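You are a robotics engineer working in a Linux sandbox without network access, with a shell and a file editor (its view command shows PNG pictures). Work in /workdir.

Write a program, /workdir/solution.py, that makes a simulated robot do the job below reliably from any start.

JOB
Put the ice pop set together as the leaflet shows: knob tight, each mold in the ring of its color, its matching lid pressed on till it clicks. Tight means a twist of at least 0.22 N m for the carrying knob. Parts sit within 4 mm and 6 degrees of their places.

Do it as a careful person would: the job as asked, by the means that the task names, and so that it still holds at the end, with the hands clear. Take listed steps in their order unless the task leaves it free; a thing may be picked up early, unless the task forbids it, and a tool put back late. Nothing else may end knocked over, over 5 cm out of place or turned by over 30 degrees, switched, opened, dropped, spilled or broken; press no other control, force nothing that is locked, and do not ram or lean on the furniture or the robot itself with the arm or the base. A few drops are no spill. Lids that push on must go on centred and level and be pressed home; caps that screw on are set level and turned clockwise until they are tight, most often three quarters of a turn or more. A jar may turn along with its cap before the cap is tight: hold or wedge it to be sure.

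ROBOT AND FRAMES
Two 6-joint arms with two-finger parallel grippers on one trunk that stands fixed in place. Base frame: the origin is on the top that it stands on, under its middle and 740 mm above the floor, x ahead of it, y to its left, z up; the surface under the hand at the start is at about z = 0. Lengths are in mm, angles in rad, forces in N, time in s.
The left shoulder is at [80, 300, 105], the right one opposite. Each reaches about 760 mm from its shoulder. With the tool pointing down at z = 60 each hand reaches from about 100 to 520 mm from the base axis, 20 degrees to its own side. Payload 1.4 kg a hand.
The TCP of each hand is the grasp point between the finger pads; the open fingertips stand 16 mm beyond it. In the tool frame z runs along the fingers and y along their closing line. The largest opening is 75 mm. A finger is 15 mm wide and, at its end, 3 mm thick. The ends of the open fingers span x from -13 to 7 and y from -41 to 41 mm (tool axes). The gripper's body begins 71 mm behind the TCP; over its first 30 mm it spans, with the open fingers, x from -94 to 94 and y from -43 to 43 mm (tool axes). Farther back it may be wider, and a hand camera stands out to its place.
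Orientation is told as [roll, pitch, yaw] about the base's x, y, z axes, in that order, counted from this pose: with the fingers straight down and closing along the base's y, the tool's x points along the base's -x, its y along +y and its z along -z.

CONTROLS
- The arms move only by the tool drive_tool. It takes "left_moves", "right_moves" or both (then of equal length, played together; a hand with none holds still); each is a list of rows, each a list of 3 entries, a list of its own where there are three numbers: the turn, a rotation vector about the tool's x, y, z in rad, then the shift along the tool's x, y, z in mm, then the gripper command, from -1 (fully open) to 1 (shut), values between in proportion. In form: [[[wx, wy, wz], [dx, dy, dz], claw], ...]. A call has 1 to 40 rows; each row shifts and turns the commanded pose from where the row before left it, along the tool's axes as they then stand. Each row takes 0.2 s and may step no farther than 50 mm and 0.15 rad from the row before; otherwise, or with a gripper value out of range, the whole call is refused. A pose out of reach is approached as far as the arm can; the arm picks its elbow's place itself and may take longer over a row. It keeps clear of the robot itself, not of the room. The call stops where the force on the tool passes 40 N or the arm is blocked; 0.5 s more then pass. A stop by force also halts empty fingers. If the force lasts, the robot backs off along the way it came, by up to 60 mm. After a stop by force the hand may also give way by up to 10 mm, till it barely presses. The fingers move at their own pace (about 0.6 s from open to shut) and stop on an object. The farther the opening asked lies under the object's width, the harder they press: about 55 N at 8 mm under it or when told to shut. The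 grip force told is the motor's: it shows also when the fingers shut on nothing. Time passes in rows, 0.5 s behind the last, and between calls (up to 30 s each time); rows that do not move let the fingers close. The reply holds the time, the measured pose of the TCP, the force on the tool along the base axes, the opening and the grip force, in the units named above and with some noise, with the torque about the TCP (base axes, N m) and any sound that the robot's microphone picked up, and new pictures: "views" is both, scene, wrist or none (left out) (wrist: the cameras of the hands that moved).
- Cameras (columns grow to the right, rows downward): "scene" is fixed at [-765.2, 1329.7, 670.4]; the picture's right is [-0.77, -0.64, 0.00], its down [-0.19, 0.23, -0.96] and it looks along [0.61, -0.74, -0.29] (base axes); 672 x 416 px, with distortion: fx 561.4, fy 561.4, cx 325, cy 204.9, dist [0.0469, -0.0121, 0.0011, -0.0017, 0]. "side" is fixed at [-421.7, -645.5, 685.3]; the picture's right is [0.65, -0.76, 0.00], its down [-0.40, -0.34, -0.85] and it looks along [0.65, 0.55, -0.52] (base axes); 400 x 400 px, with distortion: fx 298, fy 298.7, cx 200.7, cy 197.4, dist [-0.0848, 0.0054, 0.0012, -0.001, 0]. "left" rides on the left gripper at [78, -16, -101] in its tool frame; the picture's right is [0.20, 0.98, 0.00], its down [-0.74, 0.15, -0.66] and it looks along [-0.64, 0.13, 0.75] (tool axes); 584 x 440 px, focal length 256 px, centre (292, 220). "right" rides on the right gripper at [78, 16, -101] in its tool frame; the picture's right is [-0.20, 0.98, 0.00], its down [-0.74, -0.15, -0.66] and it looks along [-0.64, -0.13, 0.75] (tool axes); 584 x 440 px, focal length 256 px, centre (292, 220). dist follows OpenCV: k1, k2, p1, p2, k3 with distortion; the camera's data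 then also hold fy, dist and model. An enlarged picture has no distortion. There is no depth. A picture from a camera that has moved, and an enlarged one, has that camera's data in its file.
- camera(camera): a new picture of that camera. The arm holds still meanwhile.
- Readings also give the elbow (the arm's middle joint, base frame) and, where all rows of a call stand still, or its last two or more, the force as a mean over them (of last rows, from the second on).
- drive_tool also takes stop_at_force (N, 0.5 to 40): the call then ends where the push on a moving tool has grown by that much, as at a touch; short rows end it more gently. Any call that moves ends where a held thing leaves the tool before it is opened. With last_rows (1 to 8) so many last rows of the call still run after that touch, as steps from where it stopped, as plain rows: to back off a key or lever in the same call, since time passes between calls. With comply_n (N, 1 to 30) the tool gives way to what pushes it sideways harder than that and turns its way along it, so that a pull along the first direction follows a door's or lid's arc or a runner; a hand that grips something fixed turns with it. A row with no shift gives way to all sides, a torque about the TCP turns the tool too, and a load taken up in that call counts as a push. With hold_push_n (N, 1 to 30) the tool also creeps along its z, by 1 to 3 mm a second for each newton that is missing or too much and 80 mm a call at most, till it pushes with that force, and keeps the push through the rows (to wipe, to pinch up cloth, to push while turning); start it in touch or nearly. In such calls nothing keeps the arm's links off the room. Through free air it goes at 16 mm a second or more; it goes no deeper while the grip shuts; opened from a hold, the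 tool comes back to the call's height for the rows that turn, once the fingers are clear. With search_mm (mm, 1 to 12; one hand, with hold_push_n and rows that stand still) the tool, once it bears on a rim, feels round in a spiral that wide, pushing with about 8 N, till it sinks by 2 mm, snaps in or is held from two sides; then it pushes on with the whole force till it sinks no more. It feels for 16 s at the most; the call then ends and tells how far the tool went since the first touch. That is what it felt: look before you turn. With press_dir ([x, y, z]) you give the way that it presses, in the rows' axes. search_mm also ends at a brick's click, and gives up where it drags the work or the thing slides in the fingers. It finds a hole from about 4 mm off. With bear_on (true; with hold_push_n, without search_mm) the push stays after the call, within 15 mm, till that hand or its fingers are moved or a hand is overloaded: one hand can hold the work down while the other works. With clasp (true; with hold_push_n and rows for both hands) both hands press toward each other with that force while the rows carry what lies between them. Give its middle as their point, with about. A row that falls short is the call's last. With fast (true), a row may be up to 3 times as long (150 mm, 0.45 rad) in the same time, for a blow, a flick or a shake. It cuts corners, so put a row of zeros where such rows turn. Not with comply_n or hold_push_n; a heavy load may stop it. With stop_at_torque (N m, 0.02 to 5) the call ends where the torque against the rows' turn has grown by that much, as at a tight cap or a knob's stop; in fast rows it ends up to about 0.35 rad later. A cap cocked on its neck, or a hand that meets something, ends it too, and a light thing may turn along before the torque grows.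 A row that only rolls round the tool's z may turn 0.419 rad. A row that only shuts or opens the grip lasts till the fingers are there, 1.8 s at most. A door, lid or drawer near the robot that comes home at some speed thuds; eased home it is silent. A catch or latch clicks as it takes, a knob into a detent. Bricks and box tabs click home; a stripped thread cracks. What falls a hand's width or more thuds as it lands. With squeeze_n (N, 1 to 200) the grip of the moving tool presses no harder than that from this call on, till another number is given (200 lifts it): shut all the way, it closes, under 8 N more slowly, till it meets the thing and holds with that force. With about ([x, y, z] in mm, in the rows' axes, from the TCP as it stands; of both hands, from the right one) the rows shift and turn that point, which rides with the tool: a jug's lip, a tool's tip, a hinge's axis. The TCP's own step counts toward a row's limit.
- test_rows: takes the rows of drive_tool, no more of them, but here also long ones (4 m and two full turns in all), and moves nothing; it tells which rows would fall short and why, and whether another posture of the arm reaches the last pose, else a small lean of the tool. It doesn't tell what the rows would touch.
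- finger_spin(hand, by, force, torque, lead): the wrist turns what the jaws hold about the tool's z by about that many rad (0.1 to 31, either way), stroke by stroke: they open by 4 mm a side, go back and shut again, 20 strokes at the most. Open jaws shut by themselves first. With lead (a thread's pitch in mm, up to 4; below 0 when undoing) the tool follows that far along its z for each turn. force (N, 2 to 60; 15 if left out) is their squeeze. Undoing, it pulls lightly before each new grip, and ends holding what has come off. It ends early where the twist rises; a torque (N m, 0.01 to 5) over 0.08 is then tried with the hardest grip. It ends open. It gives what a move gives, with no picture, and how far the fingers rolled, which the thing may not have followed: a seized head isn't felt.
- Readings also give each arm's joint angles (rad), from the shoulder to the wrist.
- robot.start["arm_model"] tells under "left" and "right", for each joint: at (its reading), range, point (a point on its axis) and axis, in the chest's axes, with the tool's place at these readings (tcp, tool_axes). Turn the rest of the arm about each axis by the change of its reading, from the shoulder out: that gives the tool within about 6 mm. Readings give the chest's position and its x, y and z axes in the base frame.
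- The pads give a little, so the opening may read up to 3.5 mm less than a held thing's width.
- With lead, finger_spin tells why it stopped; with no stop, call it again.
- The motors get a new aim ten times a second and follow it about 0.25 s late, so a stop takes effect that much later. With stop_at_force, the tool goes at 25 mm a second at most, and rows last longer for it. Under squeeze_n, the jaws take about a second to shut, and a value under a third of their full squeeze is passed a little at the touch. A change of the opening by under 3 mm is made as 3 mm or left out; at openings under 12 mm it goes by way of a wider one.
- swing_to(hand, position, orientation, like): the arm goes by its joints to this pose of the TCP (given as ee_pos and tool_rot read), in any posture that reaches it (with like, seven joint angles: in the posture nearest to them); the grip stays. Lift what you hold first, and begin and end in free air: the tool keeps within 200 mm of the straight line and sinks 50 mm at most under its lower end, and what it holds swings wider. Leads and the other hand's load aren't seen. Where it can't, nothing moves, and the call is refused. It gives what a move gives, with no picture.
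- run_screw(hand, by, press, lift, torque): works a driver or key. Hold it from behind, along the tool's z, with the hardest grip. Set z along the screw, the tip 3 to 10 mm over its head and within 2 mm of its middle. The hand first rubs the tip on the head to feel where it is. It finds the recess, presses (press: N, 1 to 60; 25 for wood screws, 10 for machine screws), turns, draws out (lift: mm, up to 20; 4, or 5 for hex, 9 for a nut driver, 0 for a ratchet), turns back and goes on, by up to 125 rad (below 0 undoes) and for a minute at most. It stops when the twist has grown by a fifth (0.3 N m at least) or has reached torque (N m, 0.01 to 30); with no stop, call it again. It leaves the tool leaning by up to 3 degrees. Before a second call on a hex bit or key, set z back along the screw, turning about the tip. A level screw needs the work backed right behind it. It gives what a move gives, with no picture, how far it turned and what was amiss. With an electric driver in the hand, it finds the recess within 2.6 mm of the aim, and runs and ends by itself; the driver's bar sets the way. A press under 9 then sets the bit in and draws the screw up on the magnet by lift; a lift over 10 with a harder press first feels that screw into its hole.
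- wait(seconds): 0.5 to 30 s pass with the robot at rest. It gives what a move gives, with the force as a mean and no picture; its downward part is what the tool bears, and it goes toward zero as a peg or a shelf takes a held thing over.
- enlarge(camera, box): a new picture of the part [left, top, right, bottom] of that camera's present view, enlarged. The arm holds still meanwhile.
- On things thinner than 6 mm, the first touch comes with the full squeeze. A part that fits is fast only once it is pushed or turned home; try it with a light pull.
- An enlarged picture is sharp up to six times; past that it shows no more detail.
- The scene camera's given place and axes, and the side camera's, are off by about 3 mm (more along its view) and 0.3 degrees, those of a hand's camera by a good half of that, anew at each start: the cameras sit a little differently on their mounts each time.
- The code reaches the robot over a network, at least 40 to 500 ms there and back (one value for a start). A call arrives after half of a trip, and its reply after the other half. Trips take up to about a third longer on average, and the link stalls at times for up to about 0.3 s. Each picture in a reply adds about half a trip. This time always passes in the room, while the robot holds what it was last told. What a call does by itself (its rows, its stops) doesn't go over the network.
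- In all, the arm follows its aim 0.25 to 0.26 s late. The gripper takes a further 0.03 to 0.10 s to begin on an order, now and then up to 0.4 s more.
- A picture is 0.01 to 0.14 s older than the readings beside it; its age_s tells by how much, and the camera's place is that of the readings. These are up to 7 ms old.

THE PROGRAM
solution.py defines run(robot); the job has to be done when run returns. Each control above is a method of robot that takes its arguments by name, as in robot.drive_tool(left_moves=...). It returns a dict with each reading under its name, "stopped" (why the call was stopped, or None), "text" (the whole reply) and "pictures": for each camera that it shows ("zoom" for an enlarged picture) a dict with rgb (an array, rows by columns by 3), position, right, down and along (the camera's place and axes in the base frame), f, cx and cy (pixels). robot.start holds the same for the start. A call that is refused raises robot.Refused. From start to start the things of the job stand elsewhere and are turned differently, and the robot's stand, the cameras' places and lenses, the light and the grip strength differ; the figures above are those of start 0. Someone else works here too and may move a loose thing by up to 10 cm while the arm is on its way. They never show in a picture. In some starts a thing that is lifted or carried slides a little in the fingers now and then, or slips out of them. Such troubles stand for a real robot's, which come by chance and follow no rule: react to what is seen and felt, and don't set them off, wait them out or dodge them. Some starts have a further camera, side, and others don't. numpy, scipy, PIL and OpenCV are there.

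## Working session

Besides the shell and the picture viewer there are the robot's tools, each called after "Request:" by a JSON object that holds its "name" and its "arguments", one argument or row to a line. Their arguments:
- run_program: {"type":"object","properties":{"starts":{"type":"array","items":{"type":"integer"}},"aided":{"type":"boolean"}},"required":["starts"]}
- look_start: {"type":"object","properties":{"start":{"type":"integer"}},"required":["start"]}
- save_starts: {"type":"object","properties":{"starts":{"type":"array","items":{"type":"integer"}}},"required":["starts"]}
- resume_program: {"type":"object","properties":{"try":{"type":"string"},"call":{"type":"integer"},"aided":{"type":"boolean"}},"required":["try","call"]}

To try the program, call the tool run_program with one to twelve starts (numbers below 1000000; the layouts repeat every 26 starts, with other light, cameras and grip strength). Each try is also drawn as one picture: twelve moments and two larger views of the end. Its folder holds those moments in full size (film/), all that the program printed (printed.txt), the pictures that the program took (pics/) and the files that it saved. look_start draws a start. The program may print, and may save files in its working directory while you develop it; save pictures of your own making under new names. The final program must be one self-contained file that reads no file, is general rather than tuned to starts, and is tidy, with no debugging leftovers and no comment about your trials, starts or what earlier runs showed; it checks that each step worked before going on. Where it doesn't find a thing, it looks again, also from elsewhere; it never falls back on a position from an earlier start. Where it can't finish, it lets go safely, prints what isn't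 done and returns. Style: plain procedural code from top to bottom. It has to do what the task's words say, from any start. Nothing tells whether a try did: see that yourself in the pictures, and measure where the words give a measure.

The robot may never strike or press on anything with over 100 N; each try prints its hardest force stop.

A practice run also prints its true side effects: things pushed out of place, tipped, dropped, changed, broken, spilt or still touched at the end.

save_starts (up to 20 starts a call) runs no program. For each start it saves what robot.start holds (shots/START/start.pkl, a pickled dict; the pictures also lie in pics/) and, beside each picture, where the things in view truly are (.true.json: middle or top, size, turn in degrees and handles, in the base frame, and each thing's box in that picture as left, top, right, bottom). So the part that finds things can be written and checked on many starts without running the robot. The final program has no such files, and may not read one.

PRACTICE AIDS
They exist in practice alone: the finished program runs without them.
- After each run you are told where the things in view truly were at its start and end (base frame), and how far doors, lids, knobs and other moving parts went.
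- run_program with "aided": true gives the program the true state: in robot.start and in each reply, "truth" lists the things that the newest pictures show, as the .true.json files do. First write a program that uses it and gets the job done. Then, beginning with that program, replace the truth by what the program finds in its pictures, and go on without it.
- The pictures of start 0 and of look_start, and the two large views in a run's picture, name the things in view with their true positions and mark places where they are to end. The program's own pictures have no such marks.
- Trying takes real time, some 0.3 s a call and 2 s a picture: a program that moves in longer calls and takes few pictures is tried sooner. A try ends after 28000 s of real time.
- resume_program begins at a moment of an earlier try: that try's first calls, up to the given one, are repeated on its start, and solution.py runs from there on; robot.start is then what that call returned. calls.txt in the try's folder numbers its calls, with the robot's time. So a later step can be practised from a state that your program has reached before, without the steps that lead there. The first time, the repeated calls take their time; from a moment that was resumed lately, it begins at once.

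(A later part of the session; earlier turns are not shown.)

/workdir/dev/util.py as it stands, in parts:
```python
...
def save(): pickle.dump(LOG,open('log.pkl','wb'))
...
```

View /workdir/runs/030_start63/film.png

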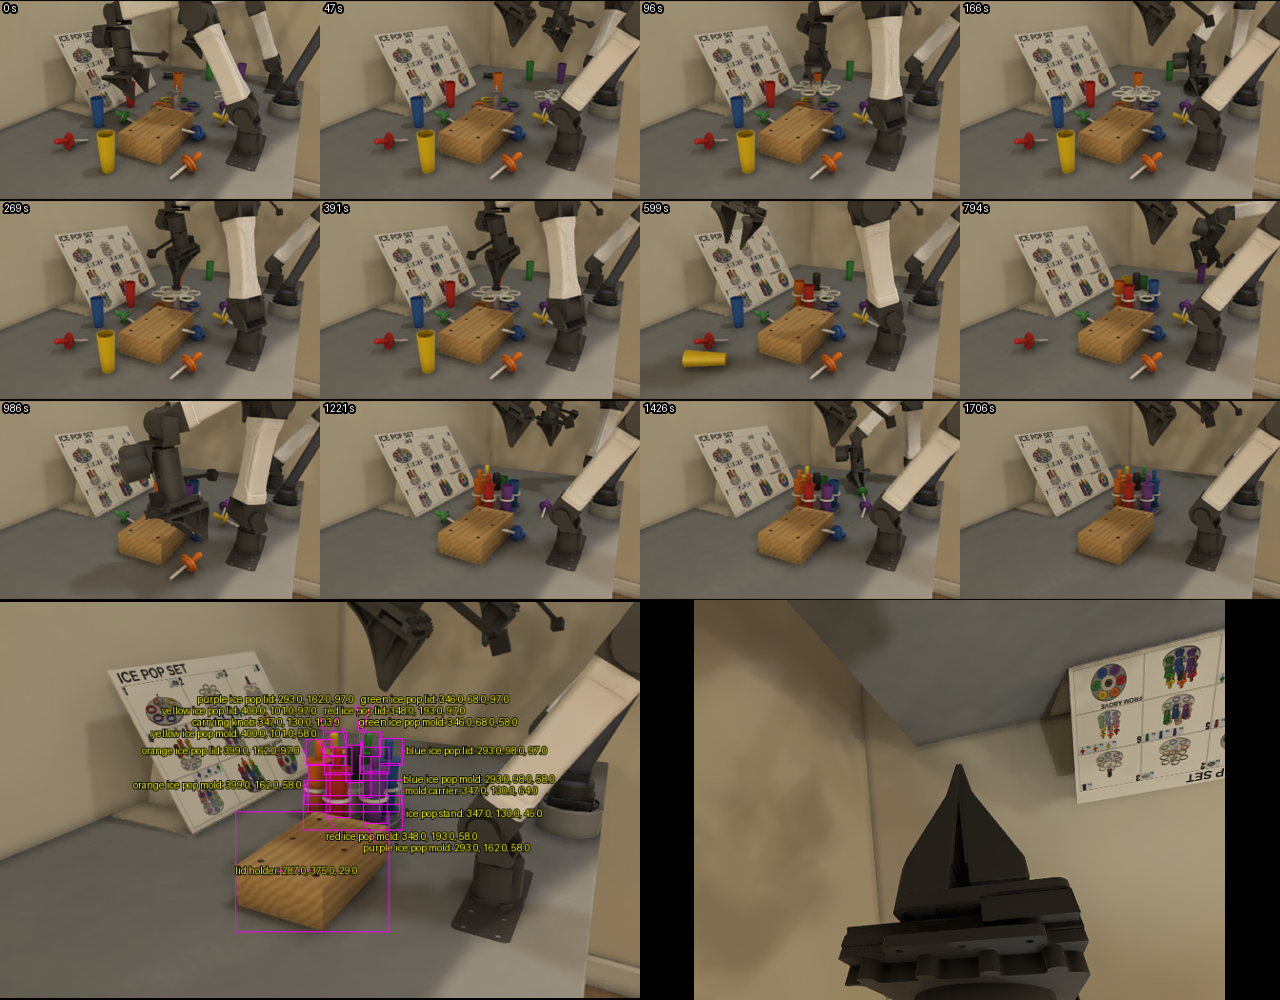

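```bash
cd /workdir && mkdir -p v && cat > dev/t40.py <<'E'
"end places of batch 030 against the rings, from the reported true places"
import numpy as np, glob
from PIL import Image, ImageDraw
D={33:((314,-201,-168),[(375,-187),(354,-248),(294,-260),(254,-213),(272,-155),(334,-142)]),
50:((340,-204,-85),[(334,-143),(392,-168),(396,-230),(345,-265),(289,-240),(284,-177)]),
51:((350,-202,-157),[(406,-178),(400,-240),(342,-263),(292,-226),(301,-166),(357,-141)]),
55:((297,-220,-89),[(295,-157),(350,-188),(350,-250),(298,-283),(245,-252),(242,-190)]),
56:((340,-171,-89),[(339,-109),(394,-138),(393,-201),(342,-233),(286,-203),(285,-139)]),
60:((347,-70,-90),[(346,-9),(401,-40),(401,-102),(346,-131),(293,-102),(294,-39)]),
63:((347,130,-90),[(348,193),(399,162),(400,101),(346,68),(293,98),(293,162)]),
66:((351,-197,-86),[(347,-136),(401,-162),(406,-225),(355,-259),(298,-232),(294,-169)]),
67:((297,-179,-178),[(358,-177),(328,-232),(268,-234),(235,-180),(264,-126),(326,-123)]),
68:((421,-128,178),[(482,-131),(451,-182),(388,-182),(359,-126),(392,-74),(452,-76)]),
69:((395,-104,-91),[(395,-42),(449,-75),(449,-137),(394,-166),(340,-135),(342,-71)]),
72:((339,-160,-90),[(338,-98),(393,-129),(393,-191),(339,-221),(286,-190),(287,-129)])}
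for s,((x,y,t),m) in D.items():
    a=np.radians(t+180-60*np.arange(6))
    print(s,np.linalg.norm(np.c_[x+62*np.cos(a),y+62*np.sin(a)]-m,axis=1).round(1))
sheet=Image.new('RGB',(4*400,3*340))
for k,s in enumerate(D):
    im=Image.open(sorted(glob.glob(f'/workdir/runs/030_start{s}/film/*.png'))[-1]).convert('RGB')
    w,h=im.size
    im=im.crop((int(.25*w),int(.12*h),int(.25*w)+int(.8*h*400/340),int(.92*h))).resize((400,340),Image.LANCZOS)
    ImageDraw.Draw(im).text((4,4),str(s),fill='yellow')
    sheet.paste(im,(k%4*400,k//4*340))
sheet.save('/workdir/v/ends030.png')
E
python dev/t40.py; for d in runs/030_*; do cmp -s $d/solution.py solution.py && echo "$d same file; slips: $(grep -cE 'left the tool|slipped out' $d/printed.txt)"; done
```

```text
33 [1.2 1.8 0.8 1.1 0.5 0.8]
50 [1.  1.3 0.3 0.9 0.5 0.8]
51 [1.1 0.8 0.7 1.  1.4 0.8]
55 [1.4 0.2 1.2 1.  1.1 0.8]
56 [0.1 1.4 1.2 0.9 0.9 2.1]
60 [1.4 1.  1.  1.4 1.  0.7]
63 [1.4 2.  2.1 1.  1.  1. ]
66 [0.9 1.4 1.1 0.4 1.6 1.5]
67 [1.  1.9 0.3 1.2 0.4 1.3]
68 [1.3 1.2 1.4 0.2 0.8 1.9]
69 [1.1 1.1 1.4 0.1 1.2 1.1]
72 [1.  0.3 0.3 1.  1.2 1.7]
runs/030_start33 same file; slips: 0
runs/030_start50 same file; slips: 0
runs/030_start51 same file; slips: 0
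runs/030_start55 same file; slips: 1
runs/030_start56 same file; slips: 2
runs/030_start60 same file; slips: 1
runs/030_start63 same file; slips: 1
runs/030_start66 same file; slips: 0
runs/030_start67 same file; slips: 2
runs/030_start68 same file; slips: 0
runs/030_start69 same file; slips: 0
runs/030_start72 same file; slips: 3
```

View /workdir/v/ends030.png

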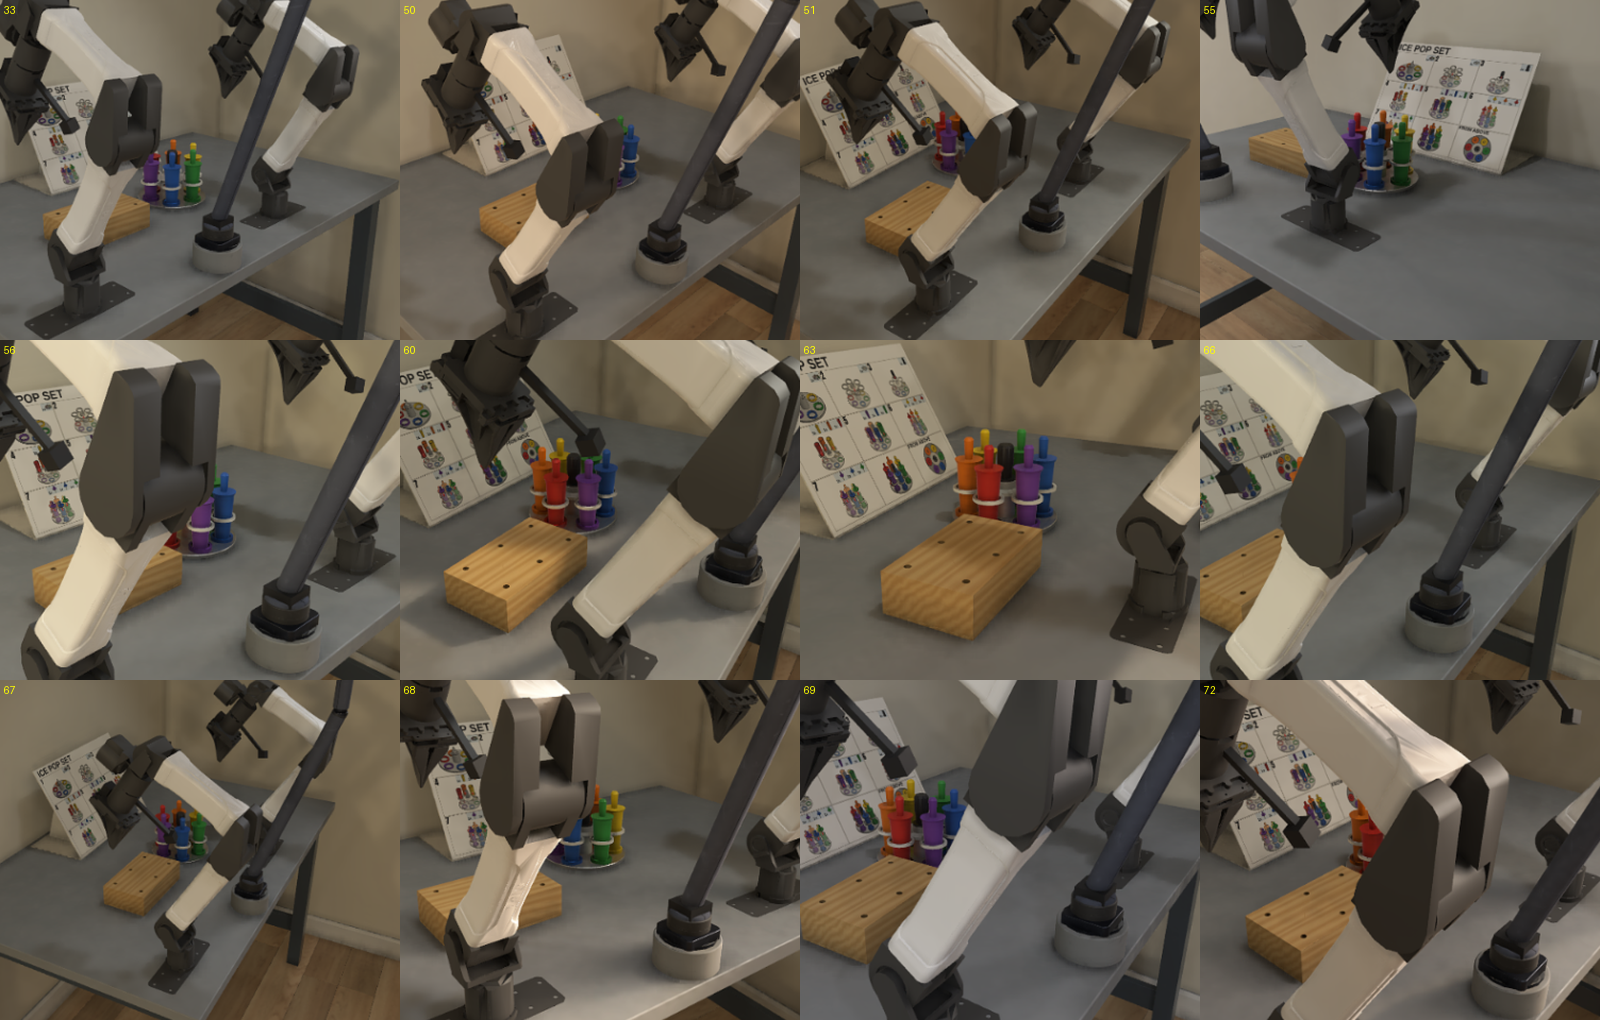

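```bash
cd /workdir && ls runs/030_start66/pics | tail -4 && python - <<'E'
import glob,re
from PIL import Image, ImageDraw
sheet=Image.new('RGB',(4*440,3*332))
for k,s in enumerate((33,50,51,55,56,60,63,66,67,68,69,72)):
    fs=[f for f in glob.glob(f'/workdir/runs/030_start{s}/pics/*') if f.endswith(('.png','.jpg'))]
    f=max(fs,key=lambda f:int(re.match(r'\d+',f.split('/')[-1])[0]))
    im=Image.open(f).convert('RGB').resize((440,332),Image.LANCZOS)
    ImageDraw.Draw(im).text((4,4),f'{s} '+f.split('/')[-1],fill='yellow')
    sheet.paste(im,(k%4*440,k//4*332))
sheet.save('/workdir/v/hand030.png')
E
```

```text
668_right.json
668_right.png
684_right.json
684_right.png
```

View /workdir/v/hand030.png

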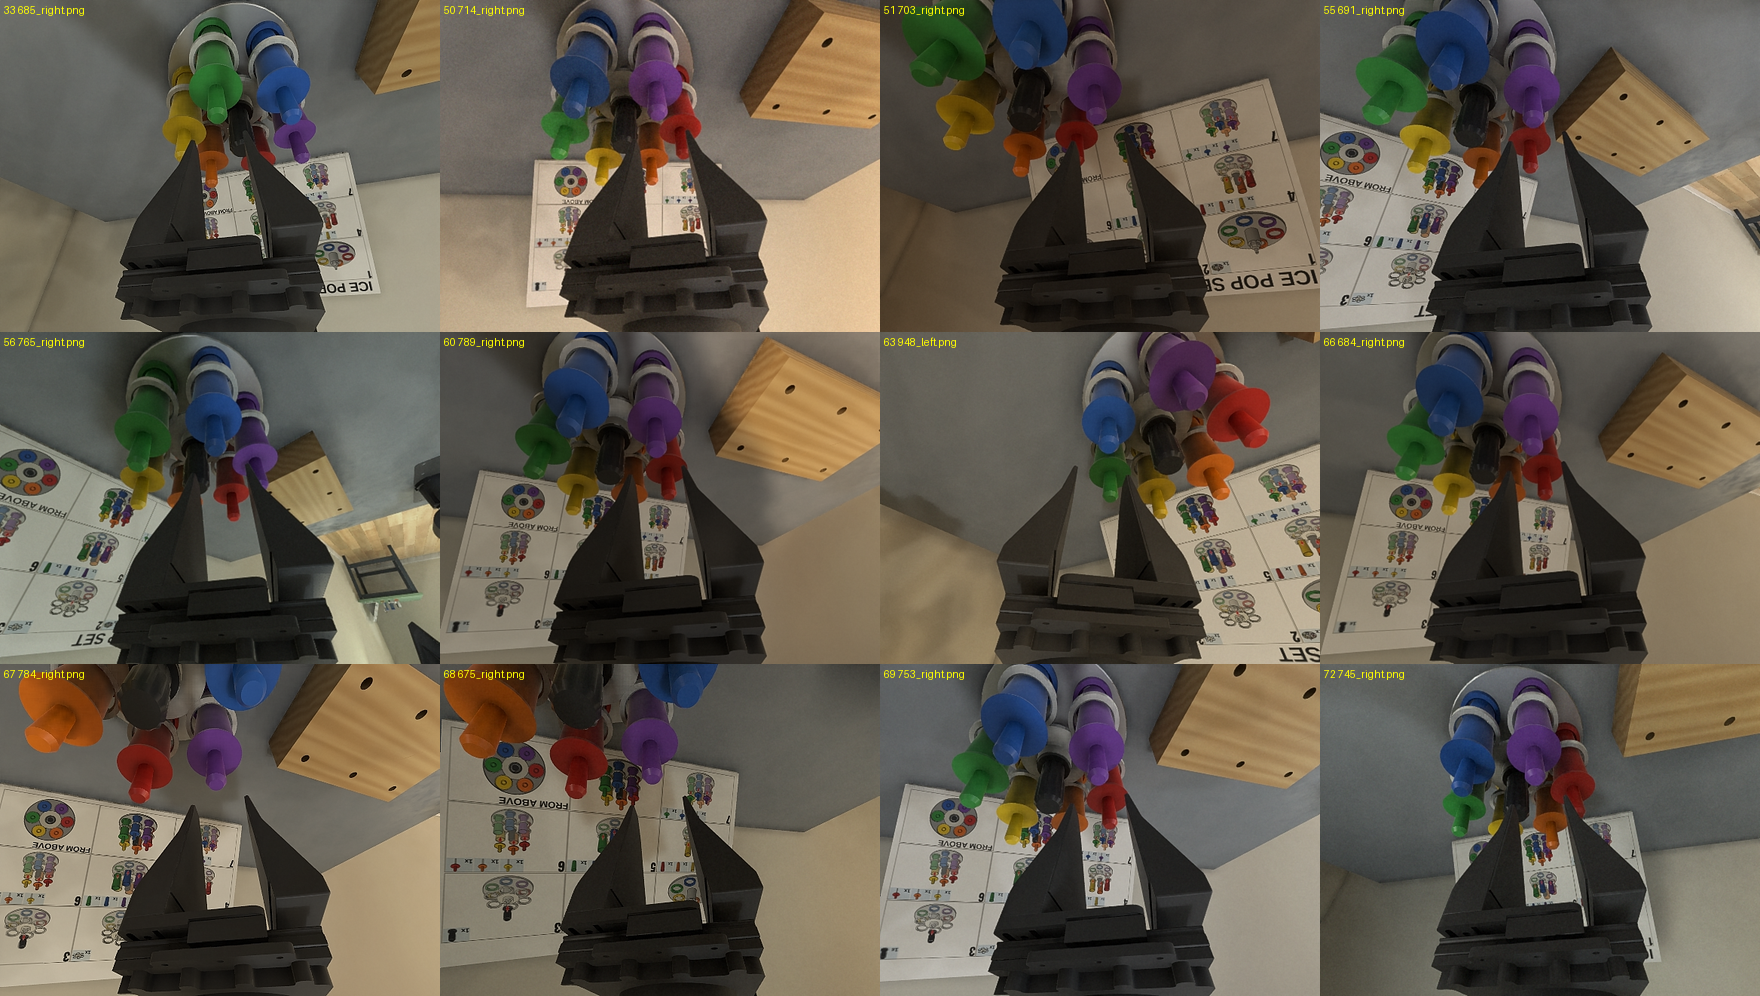

